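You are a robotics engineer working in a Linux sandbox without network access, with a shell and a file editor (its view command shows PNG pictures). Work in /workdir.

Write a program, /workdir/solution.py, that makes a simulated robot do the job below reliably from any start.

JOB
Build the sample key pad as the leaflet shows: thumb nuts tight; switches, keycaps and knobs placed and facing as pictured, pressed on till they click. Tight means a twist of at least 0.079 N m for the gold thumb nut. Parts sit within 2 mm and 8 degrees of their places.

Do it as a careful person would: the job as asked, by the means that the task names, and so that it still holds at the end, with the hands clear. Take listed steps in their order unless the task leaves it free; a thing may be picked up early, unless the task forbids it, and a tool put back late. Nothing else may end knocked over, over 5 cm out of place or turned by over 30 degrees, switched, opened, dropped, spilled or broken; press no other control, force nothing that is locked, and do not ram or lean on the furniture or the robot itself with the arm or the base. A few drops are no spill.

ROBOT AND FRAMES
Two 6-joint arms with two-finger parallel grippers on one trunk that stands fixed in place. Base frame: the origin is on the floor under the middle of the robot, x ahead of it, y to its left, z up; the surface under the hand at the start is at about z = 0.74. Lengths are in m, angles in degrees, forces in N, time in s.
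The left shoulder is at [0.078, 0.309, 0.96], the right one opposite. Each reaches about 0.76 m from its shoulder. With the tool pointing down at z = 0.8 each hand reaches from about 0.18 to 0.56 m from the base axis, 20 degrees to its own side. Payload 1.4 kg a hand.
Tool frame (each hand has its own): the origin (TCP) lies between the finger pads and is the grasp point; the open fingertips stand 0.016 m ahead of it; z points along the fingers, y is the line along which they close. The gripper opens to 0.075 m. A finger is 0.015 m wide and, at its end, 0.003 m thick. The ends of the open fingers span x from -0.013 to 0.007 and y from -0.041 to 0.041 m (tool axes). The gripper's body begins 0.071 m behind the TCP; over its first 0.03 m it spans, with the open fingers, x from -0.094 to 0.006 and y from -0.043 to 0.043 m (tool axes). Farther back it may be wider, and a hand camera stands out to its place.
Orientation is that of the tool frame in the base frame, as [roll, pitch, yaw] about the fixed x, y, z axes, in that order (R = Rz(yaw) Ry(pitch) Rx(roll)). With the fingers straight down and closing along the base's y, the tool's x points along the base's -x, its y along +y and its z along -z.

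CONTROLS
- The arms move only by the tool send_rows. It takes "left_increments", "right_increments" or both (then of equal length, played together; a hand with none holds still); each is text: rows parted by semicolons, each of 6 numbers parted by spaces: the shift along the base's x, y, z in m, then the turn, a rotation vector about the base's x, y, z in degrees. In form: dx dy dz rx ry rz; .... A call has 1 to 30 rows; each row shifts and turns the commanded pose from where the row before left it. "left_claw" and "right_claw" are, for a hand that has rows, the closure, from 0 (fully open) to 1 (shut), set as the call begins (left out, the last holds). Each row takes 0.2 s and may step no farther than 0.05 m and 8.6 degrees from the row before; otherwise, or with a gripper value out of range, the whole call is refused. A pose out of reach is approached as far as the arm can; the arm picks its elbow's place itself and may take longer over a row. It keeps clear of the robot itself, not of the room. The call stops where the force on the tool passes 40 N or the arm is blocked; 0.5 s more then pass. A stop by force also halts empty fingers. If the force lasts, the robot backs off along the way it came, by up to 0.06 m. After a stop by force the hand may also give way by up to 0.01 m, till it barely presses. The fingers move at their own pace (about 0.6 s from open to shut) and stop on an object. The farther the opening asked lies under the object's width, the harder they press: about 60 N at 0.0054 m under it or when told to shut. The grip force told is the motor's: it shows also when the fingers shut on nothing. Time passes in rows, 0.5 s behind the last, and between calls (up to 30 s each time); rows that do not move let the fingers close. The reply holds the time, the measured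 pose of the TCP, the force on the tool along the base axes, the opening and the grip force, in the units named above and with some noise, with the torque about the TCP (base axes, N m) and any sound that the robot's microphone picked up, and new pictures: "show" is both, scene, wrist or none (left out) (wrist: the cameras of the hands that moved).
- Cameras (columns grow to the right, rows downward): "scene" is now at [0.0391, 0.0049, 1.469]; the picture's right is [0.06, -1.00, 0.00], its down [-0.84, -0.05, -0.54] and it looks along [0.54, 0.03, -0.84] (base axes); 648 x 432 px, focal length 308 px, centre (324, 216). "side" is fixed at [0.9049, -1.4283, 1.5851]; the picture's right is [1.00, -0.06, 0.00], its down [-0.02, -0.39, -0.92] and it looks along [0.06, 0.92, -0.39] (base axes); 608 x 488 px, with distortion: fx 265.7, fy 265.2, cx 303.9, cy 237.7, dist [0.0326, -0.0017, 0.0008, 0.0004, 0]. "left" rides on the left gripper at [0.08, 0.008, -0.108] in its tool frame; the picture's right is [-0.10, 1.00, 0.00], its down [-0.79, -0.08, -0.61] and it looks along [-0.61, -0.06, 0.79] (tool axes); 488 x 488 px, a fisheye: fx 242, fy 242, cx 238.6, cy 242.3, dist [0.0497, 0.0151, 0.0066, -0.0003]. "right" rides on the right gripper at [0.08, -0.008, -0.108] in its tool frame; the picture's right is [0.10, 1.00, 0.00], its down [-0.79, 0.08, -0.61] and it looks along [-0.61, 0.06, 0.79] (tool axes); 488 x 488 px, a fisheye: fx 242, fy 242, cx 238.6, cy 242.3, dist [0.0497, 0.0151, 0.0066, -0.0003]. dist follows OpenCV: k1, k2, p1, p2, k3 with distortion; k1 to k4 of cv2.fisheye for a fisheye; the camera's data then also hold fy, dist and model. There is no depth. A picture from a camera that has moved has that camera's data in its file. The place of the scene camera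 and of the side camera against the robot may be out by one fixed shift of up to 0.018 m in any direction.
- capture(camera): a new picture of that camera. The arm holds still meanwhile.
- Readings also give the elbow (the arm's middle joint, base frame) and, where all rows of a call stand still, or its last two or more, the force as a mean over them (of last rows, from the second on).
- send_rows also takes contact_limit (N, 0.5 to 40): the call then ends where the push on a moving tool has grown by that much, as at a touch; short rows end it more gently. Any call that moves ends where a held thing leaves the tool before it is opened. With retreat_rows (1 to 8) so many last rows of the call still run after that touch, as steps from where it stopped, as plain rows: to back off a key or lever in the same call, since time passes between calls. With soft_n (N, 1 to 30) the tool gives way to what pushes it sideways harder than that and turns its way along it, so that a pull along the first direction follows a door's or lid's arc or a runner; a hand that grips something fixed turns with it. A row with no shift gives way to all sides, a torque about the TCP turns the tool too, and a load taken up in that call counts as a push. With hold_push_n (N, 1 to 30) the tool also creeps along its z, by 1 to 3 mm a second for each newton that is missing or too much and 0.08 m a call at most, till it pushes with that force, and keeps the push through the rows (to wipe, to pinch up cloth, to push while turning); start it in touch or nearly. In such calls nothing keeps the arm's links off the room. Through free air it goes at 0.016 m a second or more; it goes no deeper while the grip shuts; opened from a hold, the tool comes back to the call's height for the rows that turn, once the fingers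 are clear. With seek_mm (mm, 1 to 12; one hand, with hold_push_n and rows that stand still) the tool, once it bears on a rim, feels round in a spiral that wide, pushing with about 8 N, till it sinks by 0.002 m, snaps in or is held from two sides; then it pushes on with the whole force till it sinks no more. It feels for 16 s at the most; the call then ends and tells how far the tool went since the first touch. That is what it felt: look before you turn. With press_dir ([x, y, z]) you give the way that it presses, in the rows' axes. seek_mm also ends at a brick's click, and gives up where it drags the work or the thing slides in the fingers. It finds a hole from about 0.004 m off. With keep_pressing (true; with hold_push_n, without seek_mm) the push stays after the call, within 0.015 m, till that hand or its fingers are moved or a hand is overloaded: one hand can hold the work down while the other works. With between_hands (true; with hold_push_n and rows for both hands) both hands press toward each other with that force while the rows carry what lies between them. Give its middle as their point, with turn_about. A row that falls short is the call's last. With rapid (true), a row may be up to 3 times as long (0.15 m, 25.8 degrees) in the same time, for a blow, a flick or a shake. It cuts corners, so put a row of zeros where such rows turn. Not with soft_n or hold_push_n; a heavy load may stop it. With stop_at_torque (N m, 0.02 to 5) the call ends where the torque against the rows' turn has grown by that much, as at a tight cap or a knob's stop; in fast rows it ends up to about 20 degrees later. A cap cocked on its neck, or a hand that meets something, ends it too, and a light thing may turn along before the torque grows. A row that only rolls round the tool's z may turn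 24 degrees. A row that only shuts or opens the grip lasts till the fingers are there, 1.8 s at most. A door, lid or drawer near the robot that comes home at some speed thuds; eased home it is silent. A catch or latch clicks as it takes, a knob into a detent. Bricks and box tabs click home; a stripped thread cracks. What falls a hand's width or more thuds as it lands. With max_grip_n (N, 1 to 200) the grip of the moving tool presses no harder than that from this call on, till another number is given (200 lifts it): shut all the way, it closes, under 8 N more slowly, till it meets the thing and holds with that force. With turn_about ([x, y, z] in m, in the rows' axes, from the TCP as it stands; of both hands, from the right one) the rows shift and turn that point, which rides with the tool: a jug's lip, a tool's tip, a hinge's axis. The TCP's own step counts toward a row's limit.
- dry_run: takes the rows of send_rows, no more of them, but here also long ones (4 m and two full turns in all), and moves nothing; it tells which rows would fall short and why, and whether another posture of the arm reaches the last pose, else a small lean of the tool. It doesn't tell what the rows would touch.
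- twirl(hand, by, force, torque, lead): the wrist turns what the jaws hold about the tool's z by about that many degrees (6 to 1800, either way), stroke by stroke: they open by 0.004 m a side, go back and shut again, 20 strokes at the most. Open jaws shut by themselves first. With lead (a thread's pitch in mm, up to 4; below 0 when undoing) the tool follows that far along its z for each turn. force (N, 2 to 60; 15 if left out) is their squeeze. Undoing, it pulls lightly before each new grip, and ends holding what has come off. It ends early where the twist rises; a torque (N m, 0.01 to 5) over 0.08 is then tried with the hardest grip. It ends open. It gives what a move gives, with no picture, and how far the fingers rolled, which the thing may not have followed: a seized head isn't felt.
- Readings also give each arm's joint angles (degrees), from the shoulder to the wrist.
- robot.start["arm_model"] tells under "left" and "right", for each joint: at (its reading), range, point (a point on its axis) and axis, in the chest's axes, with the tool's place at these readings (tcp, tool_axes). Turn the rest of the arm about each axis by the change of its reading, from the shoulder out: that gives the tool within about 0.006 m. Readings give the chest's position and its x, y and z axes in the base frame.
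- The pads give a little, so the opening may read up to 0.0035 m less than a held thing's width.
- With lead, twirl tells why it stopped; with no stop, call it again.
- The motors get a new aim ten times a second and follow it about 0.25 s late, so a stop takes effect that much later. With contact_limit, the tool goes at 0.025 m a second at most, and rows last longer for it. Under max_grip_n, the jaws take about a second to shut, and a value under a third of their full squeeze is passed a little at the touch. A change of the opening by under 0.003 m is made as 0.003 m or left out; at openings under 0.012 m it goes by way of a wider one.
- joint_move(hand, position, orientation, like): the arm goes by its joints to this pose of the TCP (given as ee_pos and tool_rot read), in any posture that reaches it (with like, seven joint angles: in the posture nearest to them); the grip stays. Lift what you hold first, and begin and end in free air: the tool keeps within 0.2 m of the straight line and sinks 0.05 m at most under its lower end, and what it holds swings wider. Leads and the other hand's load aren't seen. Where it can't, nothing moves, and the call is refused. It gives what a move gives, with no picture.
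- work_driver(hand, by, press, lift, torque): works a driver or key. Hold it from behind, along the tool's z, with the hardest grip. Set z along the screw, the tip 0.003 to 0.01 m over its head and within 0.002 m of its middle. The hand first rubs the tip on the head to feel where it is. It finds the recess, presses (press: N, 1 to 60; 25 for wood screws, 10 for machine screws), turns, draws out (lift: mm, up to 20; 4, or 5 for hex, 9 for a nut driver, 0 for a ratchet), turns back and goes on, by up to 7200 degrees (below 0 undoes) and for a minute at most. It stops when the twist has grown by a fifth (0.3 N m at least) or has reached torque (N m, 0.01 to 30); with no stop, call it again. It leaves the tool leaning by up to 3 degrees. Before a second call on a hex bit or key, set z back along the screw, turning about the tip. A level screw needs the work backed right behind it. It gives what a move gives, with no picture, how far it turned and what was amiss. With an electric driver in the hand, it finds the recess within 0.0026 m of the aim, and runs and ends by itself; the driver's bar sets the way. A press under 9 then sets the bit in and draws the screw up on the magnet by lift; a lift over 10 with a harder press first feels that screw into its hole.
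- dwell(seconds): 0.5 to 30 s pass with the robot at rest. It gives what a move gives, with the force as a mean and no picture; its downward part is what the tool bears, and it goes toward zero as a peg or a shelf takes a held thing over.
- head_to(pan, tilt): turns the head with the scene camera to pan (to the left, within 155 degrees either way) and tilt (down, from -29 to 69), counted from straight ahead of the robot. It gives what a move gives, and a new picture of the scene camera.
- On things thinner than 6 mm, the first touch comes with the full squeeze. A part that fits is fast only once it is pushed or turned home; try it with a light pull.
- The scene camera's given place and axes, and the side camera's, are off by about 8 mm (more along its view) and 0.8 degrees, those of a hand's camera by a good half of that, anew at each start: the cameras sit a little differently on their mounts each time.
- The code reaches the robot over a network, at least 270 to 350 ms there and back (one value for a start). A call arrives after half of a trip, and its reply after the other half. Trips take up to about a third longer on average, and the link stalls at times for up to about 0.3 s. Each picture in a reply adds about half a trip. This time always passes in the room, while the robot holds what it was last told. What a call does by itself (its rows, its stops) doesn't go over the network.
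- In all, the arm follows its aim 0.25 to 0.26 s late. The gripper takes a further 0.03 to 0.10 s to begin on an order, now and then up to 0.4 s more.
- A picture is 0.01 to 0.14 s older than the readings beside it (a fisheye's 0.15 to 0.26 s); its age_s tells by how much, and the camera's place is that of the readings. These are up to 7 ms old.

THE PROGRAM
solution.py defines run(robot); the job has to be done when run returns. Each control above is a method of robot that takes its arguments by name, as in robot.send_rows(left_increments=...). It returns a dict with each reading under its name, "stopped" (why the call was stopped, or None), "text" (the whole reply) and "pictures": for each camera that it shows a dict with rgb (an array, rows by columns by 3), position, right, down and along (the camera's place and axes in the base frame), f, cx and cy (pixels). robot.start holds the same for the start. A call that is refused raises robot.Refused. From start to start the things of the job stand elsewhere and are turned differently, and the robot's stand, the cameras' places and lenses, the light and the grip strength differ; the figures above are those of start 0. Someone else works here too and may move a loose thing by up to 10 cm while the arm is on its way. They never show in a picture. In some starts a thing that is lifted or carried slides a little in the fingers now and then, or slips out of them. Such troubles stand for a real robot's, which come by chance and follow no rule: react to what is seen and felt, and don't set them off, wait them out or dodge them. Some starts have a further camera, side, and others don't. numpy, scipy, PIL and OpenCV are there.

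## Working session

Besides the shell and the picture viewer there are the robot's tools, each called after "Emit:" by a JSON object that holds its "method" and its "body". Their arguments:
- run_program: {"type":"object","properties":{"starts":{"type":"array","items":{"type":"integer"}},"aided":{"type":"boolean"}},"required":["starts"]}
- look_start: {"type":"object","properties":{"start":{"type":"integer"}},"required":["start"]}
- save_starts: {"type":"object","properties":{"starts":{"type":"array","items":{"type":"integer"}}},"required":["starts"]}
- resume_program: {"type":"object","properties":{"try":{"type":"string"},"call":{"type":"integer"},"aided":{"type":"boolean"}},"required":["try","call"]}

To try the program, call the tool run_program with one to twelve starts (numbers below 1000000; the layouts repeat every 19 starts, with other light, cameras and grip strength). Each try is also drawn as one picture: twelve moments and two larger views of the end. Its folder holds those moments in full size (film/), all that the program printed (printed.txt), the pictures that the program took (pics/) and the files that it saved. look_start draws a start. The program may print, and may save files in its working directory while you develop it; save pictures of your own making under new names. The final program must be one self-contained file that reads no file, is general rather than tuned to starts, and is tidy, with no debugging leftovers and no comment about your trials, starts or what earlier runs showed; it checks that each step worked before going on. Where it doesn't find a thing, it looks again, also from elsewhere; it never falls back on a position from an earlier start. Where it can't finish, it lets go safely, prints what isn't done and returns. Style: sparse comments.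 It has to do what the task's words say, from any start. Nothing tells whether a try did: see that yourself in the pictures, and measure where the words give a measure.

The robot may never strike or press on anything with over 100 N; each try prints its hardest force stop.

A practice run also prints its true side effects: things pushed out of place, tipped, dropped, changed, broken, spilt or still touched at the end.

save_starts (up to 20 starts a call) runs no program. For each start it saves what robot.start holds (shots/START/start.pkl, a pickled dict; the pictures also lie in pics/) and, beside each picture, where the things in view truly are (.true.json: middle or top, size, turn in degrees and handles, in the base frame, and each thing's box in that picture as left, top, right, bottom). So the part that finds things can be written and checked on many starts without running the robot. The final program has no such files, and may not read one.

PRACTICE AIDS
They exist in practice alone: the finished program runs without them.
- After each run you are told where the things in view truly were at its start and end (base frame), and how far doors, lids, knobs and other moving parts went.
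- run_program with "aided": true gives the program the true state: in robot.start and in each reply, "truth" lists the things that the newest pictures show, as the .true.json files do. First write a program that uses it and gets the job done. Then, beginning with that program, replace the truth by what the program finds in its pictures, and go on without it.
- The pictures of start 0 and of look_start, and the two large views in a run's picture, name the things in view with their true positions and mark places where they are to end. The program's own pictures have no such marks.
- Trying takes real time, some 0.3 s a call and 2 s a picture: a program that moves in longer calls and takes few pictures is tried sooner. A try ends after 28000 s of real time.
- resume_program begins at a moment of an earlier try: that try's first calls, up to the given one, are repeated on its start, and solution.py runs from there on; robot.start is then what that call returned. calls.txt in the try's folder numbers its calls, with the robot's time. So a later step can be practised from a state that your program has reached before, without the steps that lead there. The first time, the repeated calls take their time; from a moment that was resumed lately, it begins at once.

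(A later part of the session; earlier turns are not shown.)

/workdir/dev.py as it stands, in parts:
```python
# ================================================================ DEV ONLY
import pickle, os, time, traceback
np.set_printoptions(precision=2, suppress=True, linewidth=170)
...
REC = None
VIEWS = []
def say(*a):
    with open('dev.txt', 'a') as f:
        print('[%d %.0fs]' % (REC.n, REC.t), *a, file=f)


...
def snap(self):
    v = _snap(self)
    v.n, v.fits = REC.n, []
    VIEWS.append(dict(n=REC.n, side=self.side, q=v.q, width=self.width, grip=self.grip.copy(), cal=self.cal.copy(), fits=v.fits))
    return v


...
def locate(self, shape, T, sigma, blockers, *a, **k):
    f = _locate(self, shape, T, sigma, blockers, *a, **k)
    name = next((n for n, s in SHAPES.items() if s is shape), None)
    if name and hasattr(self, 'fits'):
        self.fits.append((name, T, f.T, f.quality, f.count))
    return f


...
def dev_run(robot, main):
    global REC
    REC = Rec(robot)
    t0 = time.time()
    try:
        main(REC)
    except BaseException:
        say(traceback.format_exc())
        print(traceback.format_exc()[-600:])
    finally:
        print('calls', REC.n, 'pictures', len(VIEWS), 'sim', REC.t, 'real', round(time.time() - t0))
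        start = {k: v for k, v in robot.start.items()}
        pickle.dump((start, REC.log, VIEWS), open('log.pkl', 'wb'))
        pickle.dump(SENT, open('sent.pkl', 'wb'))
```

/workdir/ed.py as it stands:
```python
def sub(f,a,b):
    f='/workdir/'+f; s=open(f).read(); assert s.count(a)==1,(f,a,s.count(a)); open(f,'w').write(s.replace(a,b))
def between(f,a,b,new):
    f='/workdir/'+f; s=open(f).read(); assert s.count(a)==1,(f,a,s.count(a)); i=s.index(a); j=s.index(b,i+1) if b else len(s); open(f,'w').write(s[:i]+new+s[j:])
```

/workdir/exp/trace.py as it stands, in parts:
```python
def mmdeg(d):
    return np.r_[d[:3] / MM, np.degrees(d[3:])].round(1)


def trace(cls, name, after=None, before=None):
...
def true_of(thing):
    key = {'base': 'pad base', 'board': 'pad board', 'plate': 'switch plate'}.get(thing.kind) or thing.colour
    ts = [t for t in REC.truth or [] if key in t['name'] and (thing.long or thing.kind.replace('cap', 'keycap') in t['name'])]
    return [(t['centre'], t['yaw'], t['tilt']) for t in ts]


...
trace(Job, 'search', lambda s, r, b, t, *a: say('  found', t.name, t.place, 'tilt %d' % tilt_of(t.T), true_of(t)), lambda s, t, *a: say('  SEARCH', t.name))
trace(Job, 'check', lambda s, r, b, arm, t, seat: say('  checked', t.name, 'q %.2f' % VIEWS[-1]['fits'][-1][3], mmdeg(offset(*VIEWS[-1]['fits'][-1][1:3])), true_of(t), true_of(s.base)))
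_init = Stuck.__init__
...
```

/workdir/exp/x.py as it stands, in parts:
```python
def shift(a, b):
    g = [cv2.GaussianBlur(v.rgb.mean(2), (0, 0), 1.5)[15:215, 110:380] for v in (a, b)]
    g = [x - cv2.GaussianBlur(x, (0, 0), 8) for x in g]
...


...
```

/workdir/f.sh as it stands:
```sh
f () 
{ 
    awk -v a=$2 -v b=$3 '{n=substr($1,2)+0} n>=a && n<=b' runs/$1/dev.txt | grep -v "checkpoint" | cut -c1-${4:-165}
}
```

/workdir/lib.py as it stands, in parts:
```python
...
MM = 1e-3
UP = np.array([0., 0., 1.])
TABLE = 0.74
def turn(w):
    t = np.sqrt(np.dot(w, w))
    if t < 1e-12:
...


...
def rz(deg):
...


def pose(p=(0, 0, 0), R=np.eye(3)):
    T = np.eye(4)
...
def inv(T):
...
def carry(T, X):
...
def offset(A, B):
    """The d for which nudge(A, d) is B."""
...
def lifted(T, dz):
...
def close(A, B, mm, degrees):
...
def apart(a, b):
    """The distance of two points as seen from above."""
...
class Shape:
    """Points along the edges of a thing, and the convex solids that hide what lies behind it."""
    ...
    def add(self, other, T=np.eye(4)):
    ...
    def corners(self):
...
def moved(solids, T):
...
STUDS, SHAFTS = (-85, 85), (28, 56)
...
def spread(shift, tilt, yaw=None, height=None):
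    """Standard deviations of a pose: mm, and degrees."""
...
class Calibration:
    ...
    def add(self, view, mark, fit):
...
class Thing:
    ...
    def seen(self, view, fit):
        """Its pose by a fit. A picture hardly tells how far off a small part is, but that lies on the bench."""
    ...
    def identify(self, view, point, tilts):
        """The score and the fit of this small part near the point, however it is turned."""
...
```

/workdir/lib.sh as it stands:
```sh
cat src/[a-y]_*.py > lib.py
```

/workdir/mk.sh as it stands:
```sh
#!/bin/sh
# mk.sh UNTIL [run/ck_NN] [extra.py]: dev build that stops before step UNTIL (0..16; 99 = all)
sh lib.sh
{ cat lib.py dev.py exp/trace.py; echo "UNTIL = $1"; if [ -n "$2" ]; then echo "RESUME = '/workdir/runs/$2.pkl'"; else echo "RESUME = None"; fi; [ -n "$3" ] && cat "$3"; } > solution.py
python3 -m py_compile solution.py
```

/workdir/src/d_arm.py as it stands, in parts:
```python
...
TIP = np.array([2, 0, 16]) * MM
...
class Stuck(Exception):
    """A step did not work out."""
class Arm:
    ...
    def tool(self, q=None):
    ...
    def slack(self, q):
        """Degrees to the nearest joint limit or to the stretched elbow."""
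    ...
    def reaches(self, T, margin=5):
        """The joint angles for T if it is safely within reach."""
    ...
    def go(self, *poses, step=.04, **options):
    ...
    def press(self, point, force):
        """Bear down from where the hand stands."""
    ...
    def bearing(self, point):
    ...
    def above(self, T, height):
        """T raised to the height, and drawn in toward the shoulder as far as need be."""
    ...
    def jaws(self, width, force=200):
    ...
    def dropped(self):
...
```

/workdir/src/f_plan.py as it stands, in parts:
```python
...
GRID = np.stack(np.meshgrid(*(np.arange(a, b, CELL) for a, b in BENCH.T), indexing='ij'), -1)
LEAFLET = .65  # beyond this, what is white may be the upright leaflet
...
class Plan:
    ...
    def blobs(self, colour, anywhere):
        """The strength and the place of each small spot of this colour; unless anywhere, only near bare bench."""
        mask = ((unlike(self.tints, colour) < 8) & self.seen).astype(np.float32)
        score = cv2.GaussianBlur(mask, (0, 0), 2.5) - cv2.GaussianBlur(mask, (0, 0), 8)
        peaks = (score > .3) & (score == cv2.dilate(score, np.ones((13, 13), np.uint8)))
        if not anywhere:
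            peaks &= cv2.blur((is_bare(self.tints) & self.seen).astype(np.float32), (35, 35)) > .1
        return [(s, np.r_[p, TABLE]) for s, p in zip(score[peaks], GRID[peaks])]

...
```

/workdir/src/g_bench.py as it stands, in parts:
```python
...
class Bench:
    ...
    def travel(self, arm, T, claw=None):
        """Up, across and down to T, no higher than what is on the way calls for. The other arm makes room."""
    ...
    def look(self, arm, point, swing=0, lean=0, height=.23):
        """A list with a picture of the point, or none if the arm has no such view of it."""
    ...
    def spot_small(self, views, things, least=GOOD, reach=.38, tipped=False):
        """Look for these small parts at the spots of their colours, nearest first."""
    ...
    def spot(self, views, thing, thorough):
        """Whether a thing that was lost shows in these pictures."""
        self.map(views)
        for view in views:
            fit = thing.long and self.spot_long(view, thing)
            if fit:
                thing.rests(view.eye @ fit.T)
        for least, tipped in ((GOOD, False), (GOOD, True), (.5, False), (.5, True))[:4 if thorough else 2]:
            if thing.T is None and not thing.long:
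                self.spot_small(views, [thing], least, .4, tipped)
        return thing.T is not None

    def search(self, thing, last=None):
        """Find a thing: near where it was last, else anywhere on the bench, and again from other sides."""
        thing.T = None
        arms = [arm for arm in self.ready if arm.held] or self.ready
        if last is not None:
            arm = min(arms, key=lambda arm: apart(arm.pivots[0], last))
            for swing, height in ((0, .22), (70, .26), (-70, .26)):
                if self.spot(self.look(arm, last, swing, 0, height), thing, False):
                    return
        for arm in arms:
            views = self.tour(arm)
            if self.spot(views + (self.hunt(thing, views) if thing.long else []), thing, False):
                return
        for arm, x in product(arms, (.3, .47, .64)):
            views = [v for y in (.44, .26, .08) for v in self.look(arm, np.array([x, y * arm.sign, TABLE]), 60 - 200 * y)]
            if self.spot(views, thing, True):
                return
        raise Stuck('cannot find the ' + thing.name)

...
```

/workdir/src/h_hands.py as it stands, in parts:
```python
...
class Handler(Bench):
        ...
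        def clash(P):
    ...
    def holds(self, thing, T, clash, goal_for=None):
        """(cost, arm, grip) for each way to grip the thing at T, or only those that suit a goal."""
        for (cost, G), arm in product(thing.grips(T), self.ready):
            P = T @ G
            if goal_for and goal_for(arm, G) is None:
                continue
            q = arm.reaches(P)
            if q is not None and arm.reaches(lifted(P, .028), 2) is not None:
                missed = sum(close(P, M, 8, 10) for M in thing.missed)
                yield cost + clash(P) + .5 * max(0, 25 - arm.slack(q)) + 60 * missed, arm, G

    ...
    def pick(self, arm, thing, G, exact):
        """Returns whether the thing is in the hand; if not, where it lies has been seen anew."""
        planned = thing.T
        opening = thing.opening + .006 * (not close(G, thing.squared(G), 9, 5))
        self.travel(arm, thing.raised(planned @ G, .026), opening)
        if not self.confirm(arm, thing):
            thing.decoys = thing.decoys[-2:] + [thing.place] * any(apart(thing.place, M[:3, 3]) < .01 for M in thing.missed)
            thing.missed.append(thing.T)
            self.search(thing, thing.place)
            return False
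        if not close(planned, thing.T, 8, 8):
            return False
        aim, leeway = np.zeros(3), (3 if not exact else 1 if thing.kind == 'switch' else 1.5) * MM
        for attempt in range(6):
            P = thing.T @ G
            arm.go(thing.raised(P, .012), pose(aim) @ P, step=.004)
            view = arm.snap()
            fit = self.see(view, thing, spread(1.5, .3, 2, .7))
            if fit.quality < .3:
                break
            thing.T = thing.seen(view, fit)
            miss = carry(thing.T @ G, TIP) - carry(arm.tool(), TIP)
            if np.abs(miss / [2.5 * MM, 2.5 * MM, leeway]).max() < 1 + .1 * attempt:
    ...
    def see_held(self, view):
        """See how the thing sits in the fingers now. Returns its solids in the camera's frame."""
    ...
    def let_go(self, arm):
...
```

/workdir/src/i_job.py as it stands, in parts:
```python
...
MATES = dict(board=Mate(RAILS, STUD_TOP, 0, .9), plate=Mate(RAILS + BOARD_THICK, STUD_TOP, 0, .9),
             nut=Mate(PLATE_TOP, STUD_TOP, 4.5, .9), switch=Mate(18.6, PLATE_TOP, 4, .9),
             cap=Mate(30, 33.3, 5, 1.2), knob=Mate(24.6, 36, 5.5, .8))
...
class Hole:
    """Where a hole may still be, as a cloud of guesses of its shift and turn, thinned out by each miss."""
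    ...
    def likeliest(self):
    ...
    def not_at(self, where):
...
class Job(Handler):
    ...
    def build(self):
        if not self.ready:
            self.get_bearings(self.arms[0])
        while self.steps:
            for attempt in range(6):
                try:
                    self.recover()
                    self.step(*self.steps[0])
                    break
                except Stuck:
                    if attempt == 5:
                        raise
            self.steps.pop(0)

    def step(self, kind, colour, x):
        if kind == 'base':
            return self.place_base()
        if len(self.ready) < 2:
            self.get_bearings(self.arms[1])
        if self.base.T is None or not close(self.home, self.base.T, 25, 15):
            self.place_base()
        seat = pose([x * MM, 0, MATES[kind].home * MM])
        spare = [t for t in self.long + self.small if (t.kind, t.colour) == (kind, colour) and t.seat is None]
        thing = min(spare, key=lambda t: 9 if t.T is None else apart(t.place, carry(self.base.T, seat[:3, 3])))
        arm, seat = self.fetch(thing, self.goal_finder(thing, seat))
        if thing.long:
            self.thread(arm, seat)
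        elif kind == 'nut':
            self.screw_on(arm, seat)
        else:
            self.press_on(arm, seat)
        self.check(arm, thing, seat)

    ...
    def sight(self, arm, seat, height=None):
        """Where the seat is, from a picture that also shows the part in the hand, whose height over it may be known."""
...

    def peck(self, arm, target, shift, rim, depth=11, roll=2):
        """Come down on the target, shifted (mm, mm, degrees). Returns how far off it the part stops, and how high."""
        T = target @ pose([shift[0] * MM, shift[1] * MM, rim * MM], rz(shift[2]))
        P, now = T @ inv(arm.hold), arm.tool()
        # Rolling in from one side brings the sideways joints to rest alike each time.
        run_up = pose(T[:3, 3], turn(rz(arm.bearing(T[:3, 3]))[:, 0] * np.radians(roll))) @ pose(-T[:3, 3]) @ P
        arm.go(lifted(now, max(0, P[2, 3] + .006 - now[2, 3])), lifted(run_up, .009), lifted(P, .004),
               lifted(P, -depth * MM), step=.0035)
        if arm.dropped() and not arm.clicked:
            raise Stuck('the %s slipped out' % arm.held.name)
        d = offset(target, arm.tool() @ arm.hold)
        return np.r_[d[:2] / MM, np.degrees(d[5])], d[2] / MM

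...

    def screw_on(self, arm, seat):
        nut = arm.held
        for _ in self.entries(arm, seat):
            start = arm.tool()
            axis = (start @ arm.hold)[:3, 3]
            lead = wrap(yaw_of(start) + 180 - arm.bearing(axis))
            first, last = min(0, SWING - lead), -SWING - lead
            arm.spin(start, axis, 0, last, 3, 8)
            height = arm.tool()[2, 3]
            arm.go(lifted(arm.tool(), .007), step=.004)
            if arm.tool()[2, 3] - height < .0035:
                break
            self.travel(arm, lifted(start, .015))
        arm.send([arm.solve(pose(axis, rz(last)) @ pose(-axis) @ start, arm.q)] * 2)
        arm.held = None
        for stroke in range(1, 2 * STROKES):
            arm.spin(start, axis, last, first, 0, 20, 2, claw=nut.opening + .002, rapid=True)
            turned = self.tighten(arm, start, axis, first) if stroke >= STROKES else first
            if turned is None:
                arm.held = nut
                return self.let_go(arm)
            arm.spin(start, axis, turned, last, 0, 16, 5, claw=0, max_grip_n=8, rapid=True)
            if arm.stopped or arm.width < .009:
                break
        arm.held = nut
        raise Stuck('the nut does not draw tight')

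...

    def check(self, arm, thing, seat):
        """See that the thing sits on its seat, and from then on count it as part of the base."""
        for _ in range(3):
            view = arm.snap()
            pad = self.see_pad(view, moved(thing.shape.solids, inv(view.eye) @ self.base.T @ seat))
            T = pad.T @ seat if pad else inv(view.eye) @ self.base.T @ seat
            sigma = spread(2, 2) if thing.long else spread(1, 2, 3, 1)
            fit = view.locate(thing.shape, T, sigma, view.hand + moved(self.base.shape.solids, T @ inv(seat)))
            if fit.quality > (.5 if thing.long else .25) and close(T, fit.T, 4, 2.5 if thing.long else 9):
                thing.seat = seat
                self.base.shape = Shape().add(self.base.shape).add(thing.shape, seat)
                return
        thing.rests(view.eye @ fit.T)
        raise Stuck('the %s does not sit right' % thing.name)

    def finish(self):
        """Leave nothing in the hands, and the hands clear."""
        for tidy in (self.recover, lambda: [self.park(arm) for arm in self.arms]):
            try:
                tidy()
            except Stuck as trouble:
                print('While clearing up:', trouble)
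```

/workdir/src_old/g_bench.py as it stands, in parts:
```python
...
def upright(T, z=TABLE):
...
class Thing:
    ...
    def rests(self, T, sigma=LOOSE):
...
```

```bash
cd /workdir; cat > e.py <<'EOF'
from ed import *
between('src/i_job.py','    def peck(','    def screw_on(','''    def run_up(self, arm, T):
        """Tool poses that bring the part down to T rolling, so that the sideways joints come to rest alike each time."""
        roll = turn(rz(arm.bearing(T[:3, 3]))[:, 0] * np.radians(2))
        return pose(T[:3, 3] + .005 * UP, roll @ T[:3, :3]) @ inv(arm.hold), T @ inv(arm.hold)

    def peck(self, arm, target, shift, rim, depth=11):
        """Come down on the target, shifted (mm, mm, degrees). Returns how far off it the part stops, and how high."""
        T = target @ pose([shift[0] * MM, shift[1] * MM, rim * MM], rz(shift[2]))
        P, now = T @ inv(arm.hold), arm.tool()
        arm.go(lifted(now, max(0, P[2, 3] + .006 - now[2, 3])), *self.run_up(arm, lifted(T, .004)),
               lifted(P, -depth * MM), step=.0035)
        if arm.dropped() and not arm.clicked:
            raise Stuck('the %s slipped out' % arm.held.name)
        return self.landing(arm, target)

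    def landing(self, arm, target):
        d = offset(target, arm.tool() @ arm.hold)
        return np.r_[d[:2] / MM, np.degrees(d[5])], d[2] / MM

    def thread(self, arm, seat):
        """Lower the board or the plate over both studs."""
        mate = MATES[arm.held.kind]
        rim, hole, bias = mate.rim - mate.home, Hole(mate.play, STUDS[1]), np.zeros(3)
        for attempt in range(16):
            if attempt % 8 == 0:
                sides = [self.base.T @ seat @ pose([0, y, .026]) for y in (-.045, .045)]
                sides = [T for T in sides if arm.reaches(T @ inv(arm.hold), 3) is not None]
                if not sides:
                    break
                side = min(sides, key=lambda T: (T @ inv(arm.hold))[:3, 0] @ (T - self.base.T)[:3, 3])
                arm.go(lifted(arm.tool(), .015 * bool(attempt)), step=.008)
                self.travel(arm, lifted(side, .005) @ inv(arm.hold))
                arm.go(*self.run_up(arm, side), step=.0035)
                target = self.sight(arm, seat)
                arm.go(target @ pose([0, 0, (rim + 12) * MM]) @ inv(arm.hold), step=.01)
            aim = hole.likeliest()
            landed, height = self.peck(arm, target, aim + bias, rim, 7)
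            if height < rim - 2.5:
                arm.go(lifted(arm.tool(), -(min(height, 9) + 8) * MM), step=.004)
                self.see_held(arm.snap())
                if np.abs(carry(inv(target) @ arm.tool() @ arm.hold, np.outer(STUDS, [MM, 0, 0]))[:, 2]).max() < .005:
                    return self.let_go(arm)
            hole.not_at(landed)
            bias += .5 * (aim - landed).clip(-2, 2)
        raise Stuck('the %s does not go over the studs' % arm.held.name)

    def entries(self, arm, seat):
        """Feel for the seat with a small part. Yields the seat's pose each time that the part has sunk in or clicked."""
        mate = MATES[arm.held.kind]
        rim, hole, bias = mate.rim - mate.home, Hole(mate.play, 0), np.zeros(3)
        self.travel(arm, self.base.T @ seat @ pose([0, 0, (rim + 14) * MM]) @ inv(arm.hold))
        target, level = self.sight(arm, seat), False
        aside = inv(seat)[:3, :3] @ [0, mate.aside, 0]
        for attempt in range(20):
            aim = hole.likeliest() if level else aside
            landed, height = self.peck(arm, target, aim + bias, rim)
            if arm.clicked or level and height < rim - 1.3:
                yield target
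                level = False
                continue
            bias[:2] += (.5 if level else .3) * (aim - landed)[:2].clip(-2, 2)
            target = self.sight(arm, seat, height if level else rim)
            landed = self.landing(arm, target)[0] * [1, 1, 0]
            if level:
                hole.not_at(landed)
            level = attempt % 8 < 7 and (level or np.hypot(*landed[:2]) > 2.5)
        raise Stuck('the %s does not go in' % arm.held.name)

    def bear_down(self, arm, point, forces):
        for force in forces:
            if not arm.clicked:
                arm.press(point, force)
                if arm.stopped:
                    break

    def press_on(self, arm, seat):
        """Press the part in with the grip and, if the fingertips meet the plate before it clicks, from above."""
        thing, mate = arm.held, MATES[arm.held.kind]
        for target in self.entries(arm, seat):
            self.bear_down(arm, target[:3, 3], (10, 18, 24))
            if arm.clicked:
                break
            arm.press(target[:3, 3], 5)
            height = self.landing(arm, target)[1]
            if height < mate.rim - mate.home - 1.5 and \\
                    np.hypot(*self.landing(arm, self.sight(arm, seat, height))[0][:2]) < 2:
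                break
        R, top = arm.tool()[:3, :3], carry(arm.tool() @ arm.hold, thing.corners[:, 2].max() * UP)
        self.let_go(arm)
        for _ in range(3):
            if not arm.clicked:
                P = pose(top - R @ TIP, R)
                arm.go(lifted(P, .014), step=.008)
                arm.jaws(0)
                arm.go(lifted(P, -.007), step=.0035)
                self.bear_down(arm, top, (18, 24, 29, 33))
                arm.go(lifted(P, .018), step=.008)

''')
between('src/i_job.py','    def check(','    def finish(','''    def check(self, arm, thing, seat):
        """See that the thing sits on its seat, unless that was heard or felt. From then on it is part of the base."""
        whole = Shape().add(self.base.shape).add(thing.shape, seat)
        for attempt in range(3):
            if thing.kind == 'nut' or arm.clicked:
                break
            view = next(iter(self.look(arm, self.base.place, 70 * (-1) ** attempt, 0, .2)), None) if attempt else None
            view = view or arm.snap()
            T = inv(view.eye) @ upright(self.base.T)
            T = view.locate(whole, T, spread(2, .3, 1, 1.5), view.hand).T @ seat
            sigma = spread(2, 2) if thing.long else spread(1, 2, 3, 1)
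            fit = view.locate(thing.shape, T, sigma, view.hand + moved(self.base.shape.solids, T @ inv(seat)))
            if fit.quality > (.5 if thing.long else .35) and close(T, fit.T, 3.5, 2.5 if thing.long else 9):
                break
        else:
            if thing.long:
                thing.rests(view.eye @ fit.T)
            raise Stuck('the %s does not sit right' % thing.name)
        thing.seat, self.base.shape = seat, whole

''')
sub('src/i_job.py',"for attempt in range(6):\n                try:","for attempt in range(8):\n                try:")
sub('src/i_job.py',"if attempt == 5:","if attempt == 7:")
sub('src/i_job.py',"""        if thing.long:
            self.thread(arm, seat)""","""        if thing.long:
            self.thread(arm, seat)""")
sub('src/h_hands.py',"yield cost + clash(P) + .5 * max(0, 25 - arm.slack(q)) + 60 * missed, arm, G",
 "cost += clash(P) + .5 * max(0, 25 - arm.slack(q)) + 1.5 * max(0, 50 - np.degrees(q[2]))\n                if cost < 250:\n                    yield cost + 60 * missed, arm, G")
sub('src/g_bench.py',"""                self.spot_small(views, [thing], least, .4, tipped)
        return thing.T is not None
""","""                self.spot_small(views, [thing], least, .4, tipped)
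                if thing.T is not None and not self.second_look(thing):
                    thing.decoys.append(thing.place)
                    thing.T = None
        return thing.T is not None

    def second_look(self, thing):
        \"\"\"Whether the small part shows at the same place from other sides, as a picture of one would not.\"\"\"
        arm, point = self.spotter(thing.place), thing.place * [1, 1, 0] + TABLE * UP
        for swing in (45, -45, 100, -100):
            for view in self.look(arm, point, swing, 0, .21):
                score, fit = thing.identify(view, point, thing.spec.rests[1:] if thing.tipped else [0])
                if score > .52 and apart(carry(thing.seen(view, fit), thing.middle), point) < .012:
                    return True
        return False

    def spotter(self, point):
        return min(self.ready, key=lambda arm: apart(arm.pivots[0], point) - bool(arm.held))
""")
sub('src/g_bench.py',"            arm = min(arms, key=lambda arm: apart(arm.pivots[0], last))\n","            arm = self.spotter(last)\n")
sub('src/g_bench.py',"        thing.T = None\n        arms =","        thing.T, thing.decoys = None, thing.decoys[-3:]\n        arms =")
sub('src/h_hands.py',"thing.decoys = thing.decoys[-2:] + [thing.place] * any(","thing.decoys += [thing.place] * any(")
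sub('src/f_plan.py',"np.ones((13, 13), np.uint8)))\n","np.ones((13, 13), np.uint8))) & (GRID[..., 0] < LEAFLET + .06)\n")
sub('exp/trace.py',"""say('  checked', t.name, 'q %.2f' % VIEWS[-1]['fits'][-1][3], mmdeg(offset(*VIEWS[-1]['fits'][-1][1:3])), true_of(t), true_of(s.base)))""","""say('  checked', t.name, arm.clicked, *(['q %.2f' % VIEWS[-1]['fits'][-1][3], mmdeg(offset(*VIEWS[-1]['fits'][-1][1:3]))] if REC.n > b else []), true_of(t), true_of(s.base)), lambda *a: REC.n)""")
sub('dev.py',"'sim', REC.t,","'sim', REC.t, 'MB', resource.getrusage(resource.RUSAGE_SELF).ru_maxrss // 1024, 'cpu', round(time.process_time()),")
sub('dev.py',"import pickle, os,","import pickle, resource, os,")
EOF
python3 e.py; sh lib.sh; (python3 t5.py /tmp/a.pkl 0 1 2 3 4 5 6 7 8 9 > o1.txt 2>&1 &) ; /usr/bin/time -v python3 t5.py /tmp/b.pkl 10 11 12 13 14 15 16 17 18 2>&1 | grep -v "^\s" | cut -c1-200; sleep 20; cut -c1-200 o1.txt
```

```text
bash: line 381: /usr/bin/time: No such file or directory
```

```bash
cd /workdir; export OMP_NUM_THREADS=1 OPENBLAS_NUM_THREADS=1; python3 t5.py /tmp/b.pkl 10 11 12 13 14 15 16 17 18 2>&1 | cut -c1-200; sleep 5; cut -c1-200 o1.txt
```

```text
10 13 10 left found 10 10s 5s bad [] site [0.36 0.  ] -90 []
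11 12 9 left found 10 21s 4s bad [] site [0.33 0.  ] -80 ['brown switch']
12 13 10 left found 6 23s 5s bad [] site [0.32 0.02] -90 []
13 13 10 left found 8 32s 5s bad [] site [0.32 0.  ] -90 []
14 13 9 left found 12 9s 4s bad [] site [0.32 0.  ] -90 ['green cap']
15 13 10 left found 8 9s 7s bad [('blue switch', None)] site [0.34 0.  ] -95 ['board']
16 12 10 left found 10 28s 8s bad [] site [0.32 0.04] -90 []
17 13 10 left found 10 25s 5s bad [] site [0.37 0.05] -90 ['gold nut']
18 13 9 left found 5 32s 4s bad [] site [0.33 0.  ] -80 ['board']
0 13 10 left found 9 20s 4s bad [] site [0.32 0.  ] -90 []
1 13 10 left found 12 11s 4s bad [] site [0.32 0.  ] -90 ['grey cap']
2 13 10 left found 9 12s 5s bad [] site [ 0.32 -0.05] -85 ['board', 'green cap']
3 13 10 left found 10 10s 4s bad [] site [ 0.34 -0.02] -85 []
4 13 10 left found 10 26s 5s bad [] site [0.32 0.  ] -85 []
5 13 10 left found 10 30s 5s bad [] site [0.34 0.  ] -85 ['board']
6 13 10 left found 10 11s 4s bad [] site [0.32 0.  ] -90 []
7 13 10 left found 7 27s 5s bad [] site [ 0.33 -0.01] -85 []
8 13 10 left found 10 23s 0s bad [('white cap', None), ('yellow switch', None)] site [0.32 0.  ] -90 ['green cap', 'gold nut']
9 13 10 left found 10 26s 5s bad [] site [ 0.32 -0.03] -85 []
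```

```bash
cd /workdir; sh mk.sh 7 039_start48/ck_05; grep -n checkpoint runs/039_start49/dev.txt | head -3
```

```text
2:[42 77s] checkpoint 00
22:[72 162s] checkpoint 01
80:[176 382s] checkpoint 02
```

Emit:
{"method": "resume_program", "body": {"try": "039_start48", "call": 269, "aided": true}}

```text
start 48: the program ran to its end; ended at 869 s after 63 calls; force stops 0; side effects: none; picture: runs/042_start48/film.png
truly, at the start (base frame, m): key pad base middle [0.562, 0.149, 0.755], turned 52.0 degrees; key pad board middle [0.389, 0.433, 0.753], turned 103.0 degrees; switch plate middle [0.501, 0.375, 0.754], turned -97.0 degrees; gold thumb nut middle [0.312, 0.065, 0.747], turned 51.0 degrees; plain silver knob middle [0.429, 0.125, 0.748], turned 80.0 degrees; gold thumb nut middle [0.443, 0.219, 0.747], turned 11.0 degrees; plain silver knob middle [0.501, -0.102, 0.748], turned 78.0 degrees; red key switch middle [0.625, -0.009, 0.748], turned -154.0 degrees; brown key switch middle [0.496, -0.171, 0.748], turned -72.0 degrees; blue key switch middle [0.59, -0.008, 0.748], turned -82.0 degrees; yellow key switch middle [0.429, 0.17, 0.748], turned 53.0 degrees; white back keycap middle [0.56, 0.027, 0.745], turned -98.0 degrees; green play keycap middle [0.308, -0.062, 0.745], turned -168.0 degrees; orange pause keycap middle [0.448, -0.217, 0.745], turned -64.0 degrees; grey skip keycap middle [0.517, -0.018, 0.745], turned 70.0 degrees; corroded grey battery middle [0.56, -0.41, 0.766], turned -90.0 degrees
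truly, at the end (base frame, m): key pad base middle [0.357, -0.003, 0.755], turned 90.0 degrees; key pad board middle [0.357, -0.003, 0.766], turned 90.0 degrees; switch plate middle [0.357, -0.004, 0.76], turned 90.0 degrees; gold thumb nut middle [0.357, -0.088, 0.77], turned 4.0 degrees; plain silver knob middle [0.429, 0.125, 0.748], turned 80.0 degrees; gold thumb nut middle [0.357, 0.082, 0.77], turned 61.0 degrees; plain silver knob middle [0.501, -0.102, 0.748], turned 78.0 degrees; red key switch middle [0.357, -0.062, 0.766], turned 90.0 degrees; brown key switch middle [0.357, -0.043, 0.766], turned 0.0 degrees; blue key switch middle [0.59, -0.008, 0.748], turned -82.0 degrees; yellow key switch middle [0.429, 0.17, 0.748], turned 53.0 degrees; white back keycap middle [0.56, 0.027, 0.745], turned -98.0 degrees; green play keycap middle [0.308, -0.062, 0.745], turned -168.0 degrees; orange pause keycap middle [0.448, -0.217, 0.745], turned -64.0 degrees; grey skip keycap middle [0.517, -0.018, 0.745], turned 70.0 degrees; corroded grey battery middle [0.56, -0.41, 0.766], turned -90.0 degrees
calls 332 pictures 17 sim 868.9 MB 154 cpu 4 real 138
```

```bash
cd /workdir; . ./f.sh; f 042_start48 269 400 150 | grep -v "held q\|    pad" | tail -62
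```

```text
[269 0s] === STEP switch red -58.0
[269 0s] plan red switch tilt 0 right at [606. -24. 758.] swing -2 tilt 42 clash 0 via right at [433.  32. 759.] swing -41 tilt 42
[272 746s]   confirm red switch True pics 1 q 0.65 moved [-1.5  1.2  0.4  0.   0.  -1.5]
[274 750s]   grip miss [-1.  -0.3 -2.8] q 0.64
[277 754s]   grip True w 14.4 off [ 0.9  0.1  3.2 -0.2  0.6 -0.5]
[285 766s]   confirm red switch True pics 2 q 0.76 moved [ 4.1  1.2 -0.1  0.1  0.3  1.2]
[285 766s]   put red switch [ 4.5  1.3 -0.1  0.1  0.3  1.4]
[285 766s] plan red switch tilt 0 left at [447.  33. 762.] swing 35 tilt 0 clash 0 direct
[288 778s]   confirm red switch True pics 1 q 0.55 moved [ 0.8  0.2  0.1  0.  -0.2  0.6]
[290 781s]   grip miss [ 1.2  0.6 -0.7] q 0.58
[293 785s]   grip True w 14.4 off [-1.2 -0.   0.5  0.3 -0.2 -0.1]
[295 792s]   sight  layer [0.1 0.  0.2] part [-2.9  1.  14.3  0.4  1.5 -0. ]
[296 795s]   peck aim [ 0. -4.  0.] landed [-0.9 -6.2 -0.3] over rim -1.3 Fz 5.7
[297 795s]   sight T layer [ 0.1 -0.  -0. ] part [ 0.4 -8.4  3.7 -0.5  0.4 -0.1]
[298 800s]   peck aim [0.2 0.6 0. ] landed [ 0.8 -0.1 -0.2] over rim -1.8 Fz 4.8
[299 802s]   press 10 Fz 9.7 moved [-1.5 -1.  -3.3]
[300 804s]   press 18 Fz 19.5 moved [-0.8  0.1 -1.5]
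[301 806s]    >> send_rows heard: snap
[301 806s]   press 24 Fz 24.8 moved [-0.6 -0.1 -2.2]
[304 811s]   checked red switch True [([0.357, -0.062, 0.766], 90.0, 0)] [([0.357, -0.003, 0.755], 90.0, 0)]
[304 811s] === STEP switch brown -38.95
[304 811s] plan brown switch tilt 0 right at [ 484. -177.  762.] swing 1 tilt 0 clash 0 direct
[307 821s]   confirm brown switch True pics 1 q 0.60 moved [-1.5 -0.8  0.5  0.  -0.1 -1.3]
[309 824s]   grip miss [ 0.8 -2.3 -0.7] q 0.46
[312 828s]   grip True w 14.4 off [-0.8 -0.3  1.  -0.4 -0.1  1.1]
[314 834s]   sight  layer [-0.2  0.1  0.3] part [ 0.8 -3.  20.7 -0.7  1.2  1.1]
[315 838s]   peck aim [0. 4. 0.] landed [-0.1  4.   0.1] over rim 1.5 Fz 7.3
[316 838s]   sight T layer [-1.5  0.1 -0.1] part [ 1.1  3.4  4.1 -0.4 -0.7  0.1]
[317 842s]   peck aim [ 0. -0.  0.] landed [ 0.3 -0.5 -0.2] over rim -3.1 Fz 4.7
[318 844s]   press 10 Fz 10.2 moved [-0.9  0.4 -1.6]
[319 846s]   press 18 Fz 19.4 moved [-0.2  0.2 -1.3]
[320 848s]   press 24 Fz 25.0 moved [-0.3 -0.  -1.4]
[321 850s]   press 5 Fz 7.7 moved [ 1.3 -0.3  3.5]
[322 850s]   sight T layer [-2.2  0.1  0.4] part [ 0.9 -0.4 -0.2 -0.4 -0.1 -0.7]
[329 862s]   press 18 Fz 17.7 moved [-1.2  0.7 -2.8]
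[330 865s]   press 24 Fz 24.3 moved [-1.3  0.1 -1.4]
[331 867s]    >> send_rows heard: snap
[331 867s]   press 29 Fz 26.9 moved [-1.8 -0.4 -2.8]
[332 869s]   checked brown switch True [([0.357, -0.043, 0.766], 0.0, 0)] [([0.357, -0.003, 0.755], 90.0, 0)]
```

```bash
cd /workdir; sh mk.sh 99; free -m; (while true; do echo "$(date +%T) $(free -m | awk '/Mem/{print $3}') $(ps -eo rss,cmd --sort=-rss | awk 'NR==2{print $1/1024, $2}')"; sleep 60; done > /tmp/mem.txt 2>&1 &) ; echo started
```

```text
               total        used        free      shared  buff/cache   available
Mem:            3984         339        3373          13         500        3644
Swap:              0           0           0
started
```

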